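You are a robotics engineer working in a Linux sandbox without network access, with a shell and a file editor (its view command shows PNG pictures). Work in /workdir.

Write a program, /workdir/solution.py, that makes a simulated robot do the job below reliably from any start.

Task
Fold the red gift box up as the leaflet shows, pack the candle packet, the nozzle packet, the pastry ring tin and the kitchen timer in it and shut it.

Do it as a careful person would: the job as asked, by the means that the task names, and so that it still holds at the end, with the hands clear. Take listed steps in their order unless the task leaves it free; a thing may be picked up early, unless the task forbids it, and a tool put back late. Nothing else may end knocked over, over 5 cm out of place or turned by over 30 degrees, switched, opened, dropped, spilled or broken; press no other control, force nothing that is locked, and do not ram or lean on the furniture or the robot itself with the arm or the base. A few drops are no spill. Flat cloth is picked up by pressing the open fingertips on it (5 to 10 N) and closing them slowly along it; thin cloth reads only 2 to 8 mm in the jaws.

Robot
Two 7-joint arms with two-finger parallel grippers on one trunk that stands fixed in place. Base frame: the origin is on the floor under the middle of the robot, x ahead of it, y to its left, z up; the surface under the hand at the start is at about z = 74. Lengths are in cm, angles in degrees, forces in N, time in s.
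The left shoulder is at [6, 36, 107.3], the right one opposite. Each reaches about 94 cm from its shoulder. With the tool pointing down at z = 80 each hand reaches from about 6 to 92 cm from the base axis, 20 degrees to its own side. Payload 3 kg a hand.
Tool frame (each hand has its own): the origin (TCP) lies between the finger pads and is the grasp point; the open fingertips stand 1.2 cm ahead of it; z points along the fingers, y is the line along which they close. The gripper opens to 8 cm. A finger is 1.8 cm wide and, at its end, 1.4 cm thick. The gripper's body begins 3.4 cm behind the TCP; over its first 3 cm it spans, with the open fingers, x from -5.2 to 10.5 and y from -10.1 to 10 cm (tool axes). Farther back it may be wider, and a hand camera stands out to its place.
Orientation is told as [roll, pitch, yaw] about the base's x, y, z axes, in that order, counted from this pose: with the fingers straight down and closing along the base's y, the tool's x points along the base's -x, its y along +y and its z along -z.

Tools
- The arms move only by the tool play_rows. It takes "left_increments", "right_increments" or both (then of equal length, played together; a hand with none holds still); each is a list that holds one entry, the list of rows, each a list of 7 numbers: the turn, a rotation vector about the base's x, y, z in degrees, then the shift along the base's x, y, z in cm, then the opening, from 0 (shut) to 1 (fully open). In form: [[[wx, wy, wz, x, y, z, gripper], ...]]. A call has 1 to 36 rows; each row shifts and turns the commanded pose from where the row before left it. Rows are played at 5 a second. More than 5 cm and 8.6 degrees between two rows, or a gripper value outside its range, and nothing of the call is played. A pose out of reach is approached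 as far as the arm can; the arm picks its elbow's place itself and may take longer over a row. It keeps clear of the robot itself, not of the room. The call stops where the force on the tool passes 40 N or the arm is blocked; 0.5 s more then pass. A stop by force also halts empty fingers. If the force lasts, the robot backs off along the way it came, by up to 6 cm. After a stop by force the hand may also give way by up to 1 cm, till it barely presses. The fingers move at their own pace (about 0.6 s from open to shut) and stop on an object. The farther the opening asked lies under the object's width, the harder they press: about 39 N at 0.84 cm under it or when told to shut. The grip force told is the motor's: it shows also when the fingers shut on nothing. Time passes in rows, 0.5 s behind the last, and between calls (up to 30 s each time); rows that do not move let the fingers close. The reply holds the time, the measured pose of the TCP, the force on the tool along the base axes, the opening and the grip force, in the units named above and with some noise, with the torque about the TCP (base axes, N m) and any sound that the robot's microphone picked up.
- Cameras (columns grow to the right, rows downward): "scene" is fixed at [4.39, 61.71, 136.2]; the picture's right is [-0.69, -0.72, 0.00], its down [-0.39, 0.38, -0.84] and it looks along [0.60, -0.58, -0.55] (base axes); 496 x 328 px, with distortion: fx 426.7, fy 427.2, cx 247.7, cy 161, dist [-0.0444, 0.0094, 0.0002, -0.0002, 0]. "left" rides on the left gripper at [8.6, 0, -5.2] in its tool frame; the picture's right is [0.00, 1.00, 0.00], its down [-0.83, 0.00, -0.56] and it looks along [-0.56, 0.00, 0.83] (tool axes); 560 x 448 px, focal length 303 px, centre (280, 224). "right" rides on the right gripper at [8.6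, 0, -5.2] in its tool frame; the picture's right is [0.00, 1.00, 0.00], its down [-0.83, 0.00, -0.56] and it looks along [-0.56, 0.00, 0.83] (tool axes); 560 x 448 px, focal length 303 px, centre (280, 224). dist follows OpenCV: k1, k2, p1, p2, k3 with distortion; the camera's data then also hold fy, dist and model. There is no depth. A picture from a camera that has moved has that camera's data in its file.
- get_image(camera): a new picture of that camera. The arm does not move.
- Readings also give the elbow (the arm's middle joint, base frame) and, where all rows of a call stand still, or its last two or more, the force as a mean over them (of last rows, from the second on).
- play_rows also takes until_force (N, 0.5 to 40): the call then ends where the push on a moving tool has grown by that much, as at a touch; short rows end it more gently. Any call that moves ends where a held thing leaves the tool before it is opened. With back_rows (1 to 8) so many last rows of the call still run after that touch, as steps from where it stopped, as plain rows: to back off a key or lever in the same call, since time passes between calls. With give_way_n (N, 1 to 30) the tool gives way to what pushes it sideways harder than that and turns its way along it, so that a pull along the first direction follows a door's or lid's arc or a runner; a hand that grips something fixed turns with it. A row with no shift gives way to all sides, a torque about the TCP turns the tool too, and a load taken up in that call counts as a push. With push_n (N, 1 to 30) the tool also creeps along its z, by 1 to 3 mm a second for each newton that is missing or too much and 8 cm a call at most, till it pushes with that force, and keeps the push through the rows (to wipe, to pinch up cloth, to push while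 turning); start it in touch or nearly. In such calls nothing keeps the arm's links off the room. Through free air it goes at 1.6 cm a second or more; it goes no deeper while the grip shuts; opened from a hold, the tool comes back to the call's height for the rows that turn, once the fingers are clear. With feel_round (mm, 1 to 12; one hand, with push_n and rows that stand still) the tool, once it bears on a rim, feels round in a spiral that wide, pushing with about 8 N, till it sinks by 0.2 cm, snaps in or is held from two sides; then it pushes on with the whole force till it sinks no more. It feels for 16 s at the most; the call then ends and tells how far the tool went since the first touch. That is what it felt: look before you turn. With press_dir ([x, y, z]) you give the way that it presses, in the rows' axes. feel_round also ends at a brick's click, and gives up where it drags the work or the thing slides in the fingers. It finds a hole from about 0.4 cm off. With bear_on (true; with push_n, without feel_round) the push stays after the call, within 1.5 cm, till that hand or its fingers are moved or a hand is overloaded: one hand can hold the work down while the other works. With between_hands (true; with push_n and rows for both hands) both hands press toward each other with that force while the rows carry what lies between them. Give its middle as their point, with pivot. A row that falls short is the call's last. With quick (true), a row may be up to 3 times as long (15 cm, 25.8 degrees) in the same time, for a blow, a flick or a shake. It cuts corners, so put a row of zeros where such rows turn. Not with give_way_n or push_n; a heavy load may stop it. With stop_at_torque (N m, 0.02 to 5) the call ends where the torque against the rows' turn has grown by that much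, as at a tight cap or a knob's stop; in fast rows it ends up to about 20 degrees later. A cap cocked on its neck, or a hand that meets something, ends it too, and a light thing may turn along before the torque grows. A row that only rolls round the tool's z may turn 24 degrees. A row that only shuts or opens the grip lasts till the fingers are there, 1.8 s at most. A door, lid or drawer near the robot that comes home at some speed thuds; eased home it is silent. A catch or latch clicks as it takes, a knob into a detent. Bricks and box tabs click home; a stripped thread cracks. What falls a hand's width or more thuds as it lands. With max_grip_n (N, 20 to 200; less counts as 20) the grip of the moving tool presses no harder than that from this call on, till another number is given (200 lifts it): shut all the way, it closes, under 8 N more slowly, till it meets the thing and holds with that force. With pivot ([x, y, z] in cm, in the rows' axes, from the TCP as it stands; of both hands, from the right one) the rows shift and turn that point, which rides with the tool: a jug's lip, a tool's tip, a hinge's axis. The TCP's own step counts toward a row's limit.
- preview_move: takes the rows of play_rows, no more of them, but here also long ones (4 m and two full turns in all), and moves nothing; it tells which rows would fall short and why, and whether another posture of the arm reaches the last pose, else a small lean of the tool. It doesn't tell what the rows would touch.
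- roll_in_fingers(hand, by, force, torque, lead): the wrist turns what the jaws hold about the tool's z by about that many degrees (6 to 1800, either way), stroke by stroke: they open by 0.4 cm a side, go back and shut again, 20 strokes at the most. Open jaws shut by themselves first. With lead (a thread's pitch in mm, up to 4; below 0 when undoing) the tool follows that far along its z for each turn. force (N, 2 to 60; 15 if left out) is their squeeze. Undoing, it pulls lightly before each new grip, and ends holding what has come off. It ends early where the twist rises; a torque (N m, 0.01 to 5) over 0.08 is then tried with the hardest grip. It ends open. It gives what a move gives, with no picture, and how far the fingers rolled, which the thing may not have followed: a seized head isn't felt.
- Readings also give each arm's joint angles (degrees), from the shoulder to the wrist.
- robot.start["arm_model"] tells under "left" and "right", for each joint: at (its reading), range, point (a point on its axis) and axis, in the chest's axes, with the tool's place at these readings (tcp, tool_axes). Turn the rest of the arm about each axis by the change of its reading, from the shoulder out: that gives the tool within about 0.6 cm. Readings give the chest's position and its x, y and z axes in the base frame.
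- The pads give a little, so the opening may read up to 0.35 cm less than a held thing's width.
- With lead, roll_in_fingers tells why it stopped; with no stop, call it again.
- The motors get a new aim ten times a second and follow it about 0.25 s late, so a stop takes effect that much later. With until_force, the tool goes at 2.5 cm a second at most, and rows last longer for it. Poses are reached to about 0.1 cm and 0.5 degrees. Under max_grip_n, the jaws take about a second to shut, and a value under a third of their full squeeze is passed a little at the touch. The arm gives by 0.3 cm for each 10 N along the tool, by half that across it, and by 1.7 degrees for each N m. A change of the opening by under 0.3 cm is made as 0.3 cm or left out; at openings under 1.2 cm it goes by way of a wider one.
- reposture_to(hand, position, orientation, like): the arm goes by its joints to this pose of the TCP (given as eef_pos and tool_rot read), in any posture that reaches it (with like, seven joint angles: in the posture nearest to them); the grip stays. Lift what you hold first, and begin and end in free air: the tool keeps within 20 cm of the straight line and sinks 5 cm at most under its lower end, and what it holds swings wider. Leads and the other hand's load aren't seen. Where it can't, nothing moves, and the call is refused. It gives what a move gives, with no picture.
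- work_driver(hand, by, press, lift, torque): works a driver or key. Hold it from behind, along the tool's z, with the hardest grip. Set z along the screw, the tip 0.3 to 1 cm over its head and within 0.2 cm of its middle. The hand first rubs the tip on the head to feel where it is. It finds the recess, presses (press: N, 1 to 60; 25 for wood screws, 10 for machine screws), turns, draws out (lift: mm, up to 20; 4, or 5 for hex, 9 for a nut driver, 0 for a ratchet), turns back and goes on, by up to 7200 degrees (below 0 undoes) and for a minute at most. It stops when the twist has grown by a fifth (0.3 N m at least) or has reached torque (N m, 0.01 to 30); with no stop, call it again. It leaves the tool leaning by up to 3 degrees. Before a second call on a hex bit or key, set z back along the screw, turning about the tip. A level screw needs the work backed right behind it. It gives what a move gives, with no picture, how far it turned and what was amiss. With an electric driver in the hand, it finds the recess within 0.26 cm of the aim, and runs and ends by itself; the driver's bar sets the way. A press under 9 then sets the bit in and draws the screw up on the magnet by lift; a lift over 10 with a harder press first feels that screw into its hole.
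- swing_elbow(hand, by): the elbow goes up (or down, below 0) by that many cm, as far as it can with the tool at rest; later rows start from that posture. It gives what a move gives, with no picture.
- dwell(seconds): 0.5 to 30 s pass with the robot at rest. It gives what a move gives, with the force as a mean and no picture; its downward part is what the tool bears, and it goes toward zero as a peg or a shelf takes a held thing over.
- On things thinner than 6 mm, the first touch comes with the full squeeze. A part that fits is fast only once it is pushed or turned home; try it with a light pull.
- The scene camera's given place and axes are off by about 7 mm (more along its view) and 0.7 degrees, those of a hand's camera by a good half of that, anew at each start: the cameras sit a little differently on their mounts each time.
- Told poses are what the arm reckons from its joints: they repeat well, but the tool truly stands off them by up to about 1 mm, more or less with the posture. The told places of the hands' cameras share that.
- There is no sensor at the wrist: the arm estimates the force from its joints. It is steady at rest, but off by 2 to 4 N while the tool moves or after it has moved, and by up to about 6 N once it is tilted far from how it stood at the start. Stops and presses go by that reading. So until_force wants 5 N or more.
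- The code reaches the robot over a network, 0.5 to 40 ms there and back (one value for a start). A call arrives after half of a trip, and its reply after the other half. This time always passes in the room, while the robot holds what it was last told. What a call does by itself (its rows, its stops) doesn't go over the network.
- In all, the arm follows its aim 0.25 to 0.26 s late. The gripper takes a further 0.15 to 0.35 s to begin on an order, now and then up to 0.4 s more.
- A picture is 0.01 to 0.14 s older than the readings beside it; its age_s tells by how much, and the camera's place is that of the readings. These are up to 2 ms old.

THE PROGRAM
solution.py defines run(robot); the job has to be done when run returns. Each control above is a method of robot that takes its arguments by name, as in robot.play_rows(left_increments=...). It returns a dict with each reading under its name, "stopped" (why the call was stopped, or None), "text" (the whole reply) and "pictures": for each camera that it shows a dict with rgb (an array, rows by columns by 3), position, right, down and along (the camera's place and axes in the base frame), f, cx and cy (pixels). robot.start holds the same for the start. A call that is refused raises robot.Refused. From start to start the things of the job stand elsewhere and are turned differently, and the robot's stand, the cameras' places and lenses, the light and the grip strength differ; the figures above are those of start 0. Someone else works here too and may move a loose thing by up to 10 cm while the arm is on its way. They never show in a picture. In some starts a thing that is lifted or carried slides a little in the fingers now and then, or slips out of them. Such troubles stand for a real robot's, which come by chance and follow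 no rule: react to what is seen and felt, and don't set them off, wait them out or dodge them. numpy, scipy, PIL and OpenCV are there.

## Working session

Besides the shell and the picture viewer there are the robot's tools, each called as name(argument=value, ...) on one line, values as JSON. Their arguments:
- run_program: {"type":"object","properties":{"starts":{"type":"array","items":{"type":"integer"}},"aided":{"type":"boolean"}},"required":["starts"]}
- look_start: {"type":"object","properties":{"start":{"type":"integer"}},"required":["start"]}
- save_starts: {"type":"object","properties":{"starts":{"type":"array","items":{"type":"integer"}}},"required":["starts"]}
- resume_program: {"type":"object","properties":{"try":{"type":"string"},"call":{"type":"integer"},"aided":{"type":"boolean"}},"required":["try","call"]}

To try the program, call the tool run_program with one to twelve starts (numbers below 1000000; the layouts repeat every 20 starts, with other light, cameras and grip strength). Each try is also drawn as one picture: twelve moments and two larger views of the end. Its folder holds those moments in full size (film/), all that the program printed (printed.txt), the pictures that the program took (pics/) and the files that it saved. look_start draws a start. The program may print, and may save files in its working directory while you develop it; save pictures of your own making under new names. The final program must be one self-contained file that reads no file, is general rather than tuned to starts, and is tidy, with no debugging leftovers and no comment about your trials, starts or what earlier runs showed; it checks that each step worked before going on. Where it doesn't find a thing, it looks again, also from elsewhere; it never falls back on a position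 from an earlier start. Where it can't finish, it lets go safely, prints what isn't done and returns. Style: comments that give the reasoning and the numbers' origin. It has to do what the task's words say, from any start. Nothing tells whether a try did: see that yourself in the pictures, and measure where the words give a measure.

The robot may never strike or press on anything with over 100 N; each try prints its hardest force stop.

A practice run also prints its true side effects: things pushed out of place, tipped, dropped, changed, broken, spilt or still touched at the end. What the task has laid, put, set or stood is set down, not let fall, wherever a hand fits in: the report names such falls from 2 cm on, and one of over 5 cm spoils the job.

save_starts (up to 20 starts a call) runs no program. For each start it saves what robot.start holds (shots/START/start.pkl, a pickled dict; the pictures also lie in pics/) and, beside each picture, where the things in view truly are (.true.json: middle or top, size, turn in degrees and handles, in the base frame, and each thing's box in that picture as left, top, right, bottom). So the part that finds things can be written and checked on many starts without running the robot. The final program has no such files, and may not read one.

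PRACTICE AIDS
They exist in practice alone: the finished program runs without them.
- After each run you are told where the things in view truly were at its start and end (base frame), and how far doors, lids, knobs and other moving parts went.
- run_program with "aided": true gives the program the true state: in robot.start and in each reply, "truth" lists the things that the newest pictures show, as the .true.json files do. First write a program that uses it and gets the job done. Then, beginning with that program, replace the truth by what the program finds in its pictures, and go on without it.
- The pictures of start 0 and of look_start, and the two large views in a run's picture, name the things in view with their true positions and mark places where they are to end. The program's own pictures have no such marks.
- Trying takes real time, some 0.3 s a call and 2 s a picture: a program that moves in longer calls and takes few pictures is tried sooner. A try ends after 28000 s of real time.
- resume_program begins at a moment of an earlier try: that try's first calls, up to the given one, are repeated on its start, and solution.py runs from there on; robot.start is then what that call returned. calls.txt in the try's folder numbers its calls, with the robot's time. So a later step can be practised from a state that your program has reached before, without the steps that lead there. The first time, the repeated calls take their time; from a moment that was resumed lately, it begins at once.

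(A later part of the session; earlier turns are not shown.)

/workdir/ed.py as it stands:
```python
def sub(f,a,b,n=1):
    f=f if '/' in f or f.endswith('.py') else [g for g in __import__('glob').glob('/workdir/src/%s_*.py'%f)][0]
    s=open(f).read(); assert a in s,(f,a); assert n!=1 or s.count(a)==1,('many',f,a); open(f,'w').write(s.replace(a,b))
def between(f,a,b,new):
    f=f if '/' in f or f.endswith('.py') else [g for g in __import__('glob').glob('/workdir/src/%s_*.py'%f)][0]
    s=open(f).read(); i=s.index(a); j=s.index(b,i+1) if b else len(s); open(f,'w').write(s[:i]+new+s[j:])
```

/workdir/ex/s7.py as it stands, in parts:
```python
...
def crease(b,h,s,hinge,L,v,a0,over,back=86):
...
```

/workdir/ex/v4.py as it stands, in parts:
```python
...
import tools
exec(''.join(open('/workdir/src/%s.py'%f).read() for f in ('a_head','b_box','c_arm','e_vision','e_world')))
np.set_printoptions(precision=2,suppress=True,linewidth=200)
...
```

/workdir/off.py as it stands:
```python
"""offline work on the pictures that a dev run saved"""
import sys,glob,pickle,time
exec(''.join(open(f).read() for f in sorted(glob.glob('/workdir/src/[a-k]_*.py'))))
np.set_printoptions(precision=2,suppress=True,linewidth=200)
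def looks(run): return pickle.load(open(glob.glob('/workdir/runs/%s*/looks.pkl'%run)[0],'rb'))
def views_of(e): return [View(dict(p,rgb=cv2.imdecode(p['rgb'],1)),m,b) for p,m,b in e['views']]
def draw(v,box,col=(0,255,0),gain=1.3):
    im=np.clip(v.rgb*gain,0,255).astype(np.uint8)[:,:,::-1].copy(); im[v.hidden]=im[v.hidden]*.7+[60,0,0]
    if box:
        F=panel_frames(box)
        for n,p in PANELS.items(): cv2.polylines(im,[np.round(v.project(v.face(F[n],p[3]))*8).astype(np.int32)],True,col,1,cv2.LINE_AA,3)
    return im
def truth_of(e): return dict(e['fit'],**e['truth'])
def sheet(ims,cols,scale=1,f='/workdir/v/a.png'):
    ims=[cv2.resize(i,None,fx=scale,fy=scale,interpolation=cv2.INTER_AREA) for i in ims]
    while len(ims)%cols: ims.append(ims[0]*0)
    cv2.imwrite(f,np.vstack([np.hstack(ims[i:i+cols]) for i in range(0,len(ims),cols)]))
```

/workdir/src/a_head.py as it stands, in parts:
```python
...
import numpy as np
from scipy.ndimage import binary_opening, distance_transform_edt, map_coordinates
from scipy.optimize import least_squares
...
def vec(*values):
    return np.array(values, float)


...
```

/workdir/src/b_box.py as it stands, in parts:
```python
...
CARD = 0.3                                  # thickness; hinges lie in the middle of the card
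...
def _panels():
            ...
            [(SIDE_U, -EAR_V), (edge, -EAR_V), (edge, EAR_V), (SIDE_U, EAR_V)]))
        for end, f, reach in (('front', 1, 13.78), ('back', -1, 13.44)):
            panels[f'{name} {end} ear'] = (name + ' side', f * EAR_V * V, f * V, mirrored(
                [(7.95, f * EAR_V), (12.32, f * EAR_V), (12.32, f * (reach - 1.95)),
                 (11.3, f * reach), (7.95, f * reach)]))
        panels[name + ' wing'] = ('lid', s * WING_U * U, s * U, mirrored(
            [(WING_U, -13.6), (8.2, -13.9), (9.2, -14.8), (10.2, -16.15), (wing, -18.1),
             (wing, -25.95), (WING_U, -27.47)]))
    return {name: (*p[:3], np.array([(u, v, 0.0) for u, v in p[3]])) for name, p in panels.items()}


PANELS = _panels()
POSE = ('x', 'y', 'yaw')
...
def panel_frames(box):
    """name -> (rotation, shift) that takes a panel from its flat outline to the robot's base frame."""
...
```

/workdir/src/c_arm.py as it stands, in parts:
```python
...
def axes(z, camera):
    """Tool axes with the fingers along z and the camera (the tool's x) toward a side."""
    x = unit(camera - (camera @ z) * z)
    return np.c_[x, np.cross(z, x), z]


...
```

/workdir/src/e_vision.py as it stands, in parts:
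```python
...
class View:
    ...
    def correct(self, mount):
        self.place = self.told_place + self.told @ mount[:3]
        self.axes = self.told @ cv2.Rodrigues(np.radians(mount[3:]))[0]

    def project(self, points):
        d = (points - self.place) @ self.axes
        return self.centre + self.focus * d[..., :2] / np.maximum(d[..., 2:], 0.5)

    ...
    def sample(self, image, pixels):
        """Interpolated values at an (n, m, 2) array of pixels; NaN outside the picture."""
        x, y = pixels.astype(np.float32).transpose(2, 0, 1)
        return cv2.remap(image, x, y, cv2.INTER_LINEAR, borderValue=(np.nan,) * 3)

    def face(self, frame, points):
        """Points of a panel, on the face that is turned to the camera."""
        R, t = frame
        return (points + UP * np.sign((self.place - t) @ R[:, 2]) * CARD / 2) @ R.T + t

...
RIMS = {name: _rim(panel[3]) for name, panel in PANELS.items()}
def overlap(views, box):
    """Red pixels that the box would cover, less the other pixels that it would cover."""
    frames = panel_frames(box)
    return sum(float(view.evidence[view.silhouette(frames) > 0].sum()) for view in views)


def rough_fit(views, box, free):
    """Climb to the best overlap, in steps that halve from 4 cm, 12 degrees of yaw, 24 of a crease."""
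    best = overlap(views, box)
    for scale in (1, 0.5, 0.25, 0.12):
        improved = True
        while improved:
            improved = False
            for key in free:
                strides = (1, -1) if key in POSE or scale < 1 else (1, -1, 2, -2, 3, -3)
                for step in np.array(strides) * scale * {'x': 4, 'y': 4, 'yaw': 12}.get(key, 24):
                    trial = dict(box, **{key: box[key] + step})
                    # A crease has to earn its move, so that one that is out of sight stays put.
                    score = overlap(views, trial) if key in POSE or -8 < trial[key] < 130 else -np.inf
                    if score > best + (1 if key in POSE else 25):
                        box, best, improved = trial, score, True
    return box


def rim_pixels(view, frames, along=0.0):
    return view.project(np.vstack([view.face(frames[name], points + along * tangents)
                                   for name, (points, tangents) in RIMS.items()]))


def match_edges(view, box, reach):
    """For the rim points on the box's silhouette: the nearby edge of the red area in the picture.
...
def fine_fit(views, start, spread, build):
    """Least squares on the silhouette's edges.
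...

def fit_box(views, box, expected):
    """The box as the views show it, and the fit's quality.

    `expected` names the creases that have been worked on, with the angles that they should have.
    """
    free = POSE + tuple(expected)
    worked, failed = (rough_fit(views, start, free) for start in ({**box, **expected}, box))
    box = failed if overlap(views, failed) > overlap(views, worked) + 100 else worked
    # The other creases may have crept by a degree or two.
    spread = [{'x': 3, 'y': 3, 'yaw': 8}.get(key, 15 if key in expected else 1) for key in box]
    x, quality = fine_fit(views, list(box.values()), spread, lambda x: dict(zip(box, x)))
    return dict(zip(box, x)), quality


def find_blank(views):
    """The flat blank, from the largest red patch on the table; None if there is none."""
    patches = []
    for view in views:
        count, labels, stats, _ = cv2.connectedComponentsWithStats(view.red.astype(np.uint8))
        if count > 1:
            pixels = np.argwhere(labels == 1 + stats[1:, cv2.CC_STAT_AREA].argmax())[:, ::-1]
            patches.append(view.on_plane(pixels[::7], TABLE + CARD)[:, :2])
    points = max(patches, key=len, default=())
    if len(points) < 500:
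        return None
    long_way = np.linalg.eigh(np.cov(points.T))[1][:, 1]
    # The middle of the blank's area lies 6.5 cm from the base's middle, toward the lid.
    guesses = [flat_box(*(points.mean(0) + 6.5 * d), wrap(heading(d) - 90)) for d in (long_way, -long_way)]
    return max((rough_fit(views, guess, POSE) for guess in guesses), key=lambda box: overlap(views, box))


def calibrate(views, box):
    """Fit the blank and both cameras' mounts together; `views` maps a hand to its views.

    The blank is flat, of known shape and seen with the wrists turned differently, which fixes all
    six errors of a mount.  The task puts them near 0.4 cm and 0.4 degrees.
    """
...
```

View /workdir/v/a.png

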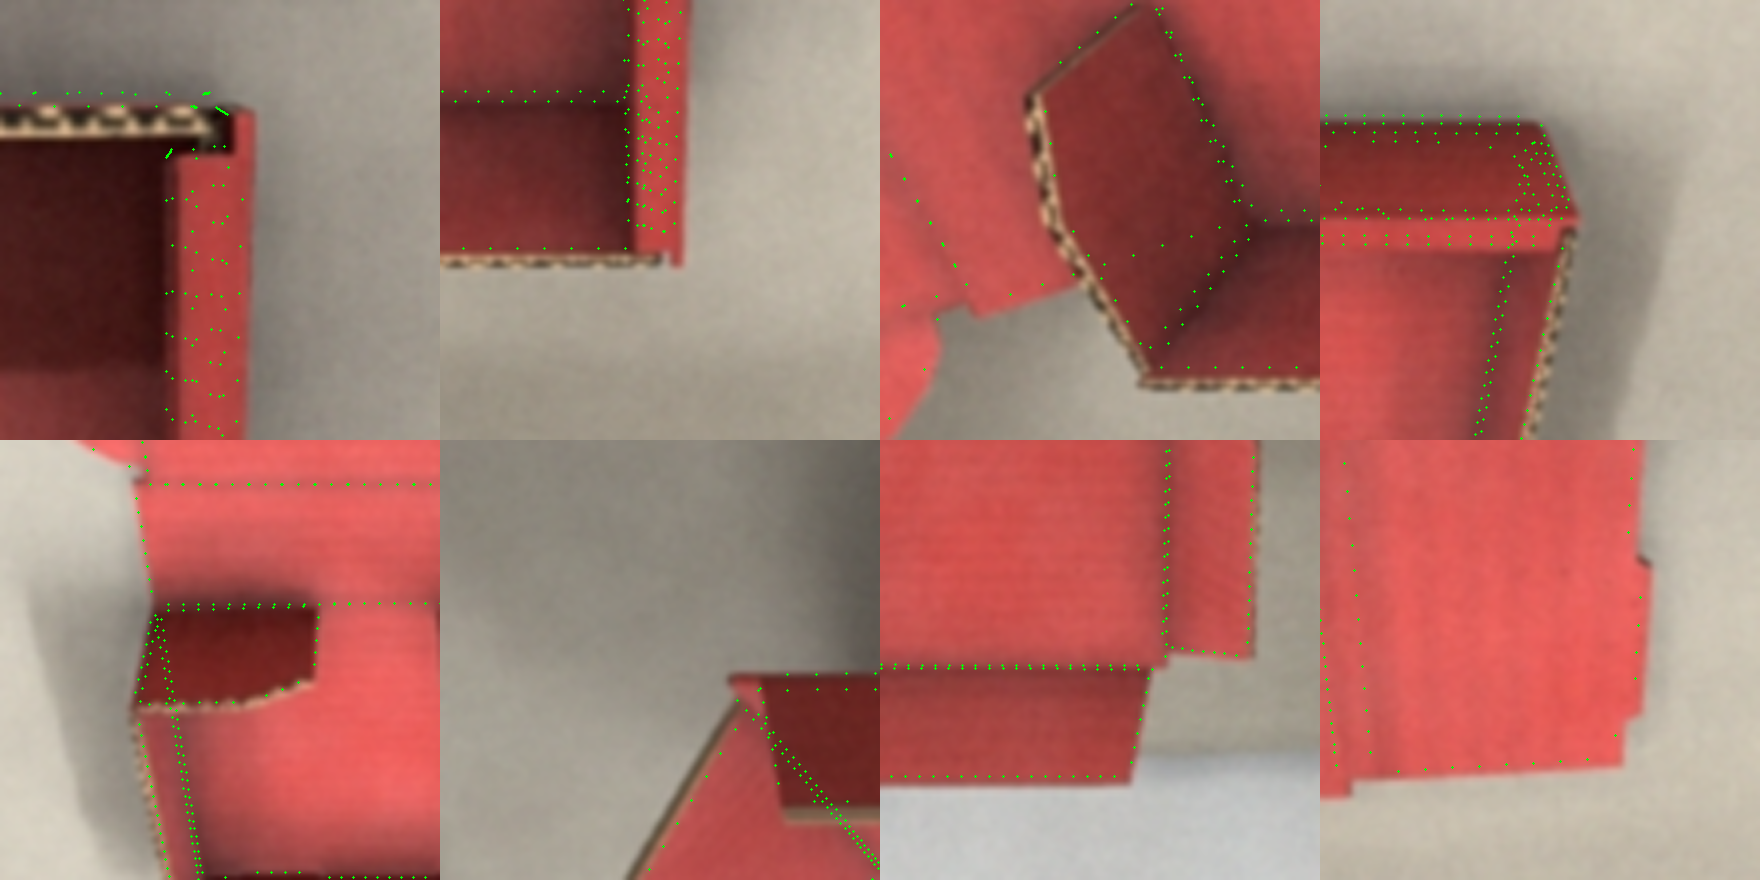

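```bash
cd /workdir && python - <<'E'
from ed import *
sub('b',"""    return {name: (*p[:3], np.array([(u, v, 0.0) for u, v in p[3]])) for name, p in panels.items()}
""","""    outlines = {name: np.array([(u, v, 0.0) for u, v in p[3]]) for name, p in panels.items()}
    # A folded crease is red out to its corner, so both panels reach a little over their hinge.
    for name, (parent, hinge, out, _) in list(panels.items())[1:]:
        for outline, way in ((outlines[parent], out), (outlines[name], -out)):
            outline[np.abs((outline - hinge) @ out) < 0.01] += 0.4 * CARD * way
    return {name: (*p[:3], outlines[name]) for name, p in panels.items()}
""")
between('e_vision' and '/workdir/src/e_vision.py','def rough_fit','def rim_pixels','''def rough_fit(views, start, free):
    """Climb to the best overlap, in steps that halve from 4 cm, 12 degrees of yaw, 24 of a crease."""
    def merit(box):
        # A crease has to earn its move, so that one that is out of sight stays put.
        moves = [abs(box[key] - start[key]) if -15 < box[key] < 135 else np.inf for key in free if key not in POSE]
        return overlap(views, box) - 8 * sum(moves)

    box, best = start, merit(start)
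    for scale in (1, 0.5, 0.25, 0.12):
        improved = True
        while improved:
            improved = False
            for key, way in product(free, (1, -1)):
                trial = {**box, key: box[key] + way * scale * {'x': 4, 'y': 4, 'yaw': 12}.get(key, 24)}
                score = merit(trial)
                if score > best + 1:
                    box, best, improved = trial, score, True
    return box


''')
between('/workdir/src/e_vision.py','def fit_box','def find_blank','''def fit_box(views, box, expected):
    """The box as the views show it, and the fit's quality.

    `expected` names the creases that have been worked on, with the angles that they should have.
    The fit sets out from there, from the old angles and from half-way between, for a failed fold.
    """
    # The other creases may have crept by a degree or two.
    spread = [{'x': 3, 'y': 3, 'yaw': 8}.get(key, 10 if key in expected else 1.5) for key in box]
    fits = []
    for done in (1, 0, 0.5) if any(abs(box[key] - expected[key]) > 15 for key in expected) else (1,):
        start = {key: old + done * (expected.get(key, old) - old) for key, old in box.items()}
        start = rough_fit(views, start, POSE + tuple(expected))
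        x, quality = fine_fit(views, list(start.values()), spread, lambda x: dict(zip(box, x)))
        fit = dict(zip(box, x))
        fits.append((overlap(views, fit) + 150 * (done == 1), fit, quality))
    return max(fits, key=lambda fit: fit[0])[1:]


def ear_angle(views, box, name):
    """A folded ear lies within the box's outline, but its brown top edge shows against the red."""
    _, hinge, out, outline = PANELS[name]
    top = hinge + np.linspace(1, 3.6, 12)[:, None] * out + outline[2, 0] * U
    below = top - np.sign(outline[2, 0]) * 0.7 * U

    def contrast(angle):
        frame = panel_frames({**box, name: angle})[name]
        lines = [top @ frame[0].T + frame[1]]
        samples = [view.sample(view.evidence, view.project(np.array(lines + [view.face(frame, below)])))
                   for view in views]
        return sum(np.nansum(face - edge) for edge, face in samples)

    angles = np.arange(-15.0, 125)
    return angles[gaussian_filter1d([contrast(angle) for angle in angles], 2.5).argmax()]


''')
sub('a','distance_transform_edt, map_coordinates','distance_transform_edt, gaussian_filter1d, map_coordinates')
E
cat > off1.py <<'E'
exec(open('/workdir/off.py').read())
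SHORT={k:''.join(w[0] for w in k.split()).upper() if ' ' in k else k[:2] for k in PANELS}
prev=None
for run in sys.argv[1:]:
  for e in looks(run):
    T=truth_of(e); V_=views_of(e)
    start=dict(e['box']); 
    if prev: start.update({k:v for k,v in prev.items() if k not in POSE})
    if e['n'] in (345,365,385,404,352,372,392) or e['n']>440 and e['n']<550: continue
    t=time.time(); new,q=fit_box(V_,start,e['expected'])
    print(e['n'],len(e['expected']),'q%.2f'%q,vec(*[new[k]-T[k] for k in POSE]),' '.join('%s=%.0f/%.0f'%(SHORT[k],new[k],T[k]) for k in SHORT if k in e['truth'] and (k in e['expected'] or abs(new[k]-T[k])>3)),
          [(SHORT[k],int(ear_angle(V_,new,k))) for k in PANELS if 'ear' in k] if any('ear' in k for k in e['expected']) else '','%.1fs'%(time.time()-t))
    prev=T
E
python off1.py 059 060
```

```text
18 0 q1.00 [ 0.09 -0.07  0.15]   0.1s
41 1 q1.00 [ 0.01 -0.06  0.5 ] NS=29/26 [('NS', 96), ('NFE', -15), ('NBE', -15), ('NW', 85), ('FFE', 10), ('FBE', 6)] 0.5s
47 0 q1.00 [ 0.13 -0.01  0.41]   0.1s
63 1 q1.00 [ 0.03 -0.07  0.29] NS=75/75 [('NS', 97), ('NFE', 0), ('NBE', 0), ('NW', 93), ('FFE', 10), ('FBE', 7)] 0.5s
69 0 q0.99 [0.06 0.   0.29]   0.1s
85 1 q0.95 [-0.05 -0.05 -0.02] NS=85/85 NFE=-1/-6 NBE=-0/-6 [('NS', 96), ('NFE', -3), ('NBE', -3), ('NW', 116), ('FFE', 11), ('FBE', 6)] 0.3s
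91 0 q0.94 [ 0.03  0.04 -0.06]   0.1s
114 1 q0.98 [-0.02 -0.04  0.3 ] FS=28/28  0.4s
120 0 q0.97 [ 0.04 -0.12  0.16]   0.1s
137 1 q0.92 [ 0.05 -0.15  0.17] FS=83/84 FFE=-0/-6 FBE=-0/-6  0.4s
143 0 q1.00 [ 0.1  -0.11  0.16]   0.1s
161 2 q0.82 [-0.06 -0.11  0.44] NS=80/75 NBE=82/90 FBE=82/87 [('NS', 97), ('NFE', -12), ('NBE', 82), ('NW', 107), ('FFE', -6), ('FBE', 91)] 0.7s
167 0 q0.96 [0.05 0.03 0.27]   0.1s
181 1 q0.99 [ 0.03 -0.05  0.3 ] FBE=82/87 [('NS', 97), ('NFE', -5), ('NBE', 91), ('NW', 92), ('FFE', -3), ('FBE', 92)] 0.3s
187 0 q0.94 [ 0.06 -0.06  0.37]   0.1s
205 2 q0.96 [ 0.06 -0.09  0.07] NFE=83/86 FS=80/84 FFE=82/84 [('NS', 96), ('NFE', 87), ('NBE', 92), ('NW', 111), ('FFE', 85), ('FBE', 91)] 0.6s
212 0 q0.77 [0.14 0.17 0.14]   0.1s
236 3 q0.97 [ 0.12 -0.05 -0.06] fr=-1/-0 to=11/3 in=-4/2  0.4s
243 0 q0.76 [ 0.12  0.17 -0.11]   0.1s
267 3 q0.99 [ 0.1  -0.07 -0.08] fr=26/25 to=6/7 in=3/5  0.4s
274 0 q0.91 [0.18 0.19 0.06]   0.1s
300 7 q0.99 [ 0.   -0.2   0.27] fr=87/89 to=83/86 in=95/93 NS=89/89 NFE=90/90 FS=88/89 FFE=90/90 [('NS', 97), ('NFE', 58), ('NBE', 93), ('NW', 101), ('FFE', 58), ('FBE', 91)] 0.9s
307 0 q0.93 [ 0.   -0.    0.36]   0.1s
324 2 q0.99 [-0.02 -0.2   0.34] ba=38/36 li=-2/-1  0.4s
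332 0 q0.53 [ 0.32 -0.02  0.19]   0.1s
411 0 q0.41 [0.3  0.11 0.01]   0.1s
433 3 q0.99 [ 0.08 -0.17  0.11] ba=41/36 li=-5/-3 NW=50/52 [('NS', -15), ('NFE', 61), ('NBE', 92), ('NW', 88), ('FFE', 60), ('FBE', 91)] 0.6s
556 0 q0.65 [ 0.46  0.02 -0.71] FW=0/52  0.1s
577 3 q0.99 [ 0.01 -0.18 -0.12] ba=40/38 li=-4/-0 fl=22/51  0.5s
```

```bash
cd /workdir && cat > off2.py <<'E'
exec(open('/workdir/off.py').read())
E_=[e for r in sys.argv[1:] for e in looks(r) if e['n']<340 or e['n'] in(411,556,577)]
mounts=[]
VS=[]
for e in E_:
    for v,(p,m,b) in zip(views_of(e),e['views']):
        k=[i for i,x in enumerate(mounts) if np.allclose(x,m)]
        if not k: mounts.append(m); k=[len(mounts)-1]
        VS.append((v,k[0],truth_of(e),e['n']))
x=np.concatenate(mounts); print('survey',x)
for reach in (5,4,3,3):
    for v,k,b,n in VS: v.correct(x[6*k:6*k+6])
    M=[match_edges(v,b,reach) for v,k,b,n in VS]; F=[panel_frames(b) for v,k,b,n in VS]
    def miss(x):
        out=[]
        for (v,k,b,n),(i,nr,ed,_),f in zip(VS,M,F):
            v.correct(x[6*k:6*k+6]); out.append(((rim_pixels(v,f)[i]-ed)*nr).sum(1))
        return np.concatenate(out)
    x=least_squares(miss,x,loss='soft_l1').x
print('best  ',x,np.median(np.abs(miss(x))))
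# residual per panel edge, in cm
names=[(n,tuple(np.round(t[:2],1)),round(float(np.abs(p[:2]@[t[1],-t[0]])),1)) for n,(P,T) in RIMS.items() for p,t in zip(P,T)]
R={}
for (v,k,b,n),(i,nr,ed,_),f in zip(VS,M,F):
    r=((rim_pixels(v,f)[i]-ed)*nr).sum(1); P=np.vstack([v.face(f[m],p) for m,(p,t) in RIMS.items()])[i]; cm=-r*((P-v.place)@v.axes[:,2])/v.focus
    for j,c in zip(i,cm): R.setdefault((names[j][0],names[j][2],abs(b.get(names[j][0],0))>20),[]).append(c)
for k,c in R.items():
    if len(c)>40: print(k,len(c),'%.2f'%np.median(c),end='; ')
E
python off2.py 059 060
```

```text
survey [-0.2   0.07 -0.06 -0.11 -0.    0.18 -0.04  0.3   0.6  -0.1   0.03 -0.11]
best   [-0.04  0.12 -0.13 -0.06 -0.18  0.25 -0.2   0.14  0.67 -0.17  0.21  0.26] 0.4697393044337261
('inner', 8.3, False) 458 0.03; ('inner', 18.4, False) 290 0.02; ('inner', 18.7, False) 194 0.02; ('near side', 12.6, False) 60 -0.06; ('near front ear', 12.3, False) 152 0.02; ('near front ear', 16.4, False) 60 -0.00; ('near front ear', 13.8, False) 93 -0.01; ('near back ear', 12.3, False) 94 -0.03; ('far side', 12.6, False) 351 -0.06; ('far front ear', 12.3, False) 153 -0.00; ('far front ear', 16.4, False) 65 0.00; ('far front ear', 13.8, False) 103 0.03; ('far back ear', 12.3, False) 119 0.02; ('far back ear', 16.2, False) 55 -0.02; ('far back ear', 13.4, False) 49 -0.01; ('far wing', 1.4, False) 66 0.07; ('far wing', 1.7, False) 95 0.07; ('far wing', 11.2, False) 427 0.08; ('far wing', 28.2, False) 200 0.12; ('lid', 7.3, False) 126 -0.06; ('lid', 28.5, False) 67 -0.14; ('flap', 14.3, False) 386 0.02; ('flap', 32.2, False) 407 -0.02; ('near side', 12.6, True) 1238 -0.01; ('near wing', 1.7, False) 92 0.01; ('near wing', 11.2, False) 434 0.02; ('near wing', 28.2, False) 206 0.10; ('near wing', 1.4, False) 53 0.01; ('far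 side', 12.6, True) 1138 0.00; ('base', 7.8, False) 48 -0.03; ('back', 7.7, False) 190 -0.01; ('near back ear', 7.7, True) 94 -0.17; ('far back ear', 7.7, True) 95 -0.17; ('front', 7.7, False) 72 0.10; ('near front ear', 7.7, True) 65 -0.09; ('far front ear', 7.7, True) 71 -0.05; ('front', 7.7, True) 96 0.08; ('near side', 7.5, True) 73 -0.22; ('base', 8.3, False) 84 -0.01; ('front', 8.0, True) 87 -0.16; ('front', 13.2, True) 174 0.10; ('top', 13.0, True) 279 -0.03; ('back', 7.7, True) 49 -0.01; ('top', 13.9, True) 66 0.16; 
```

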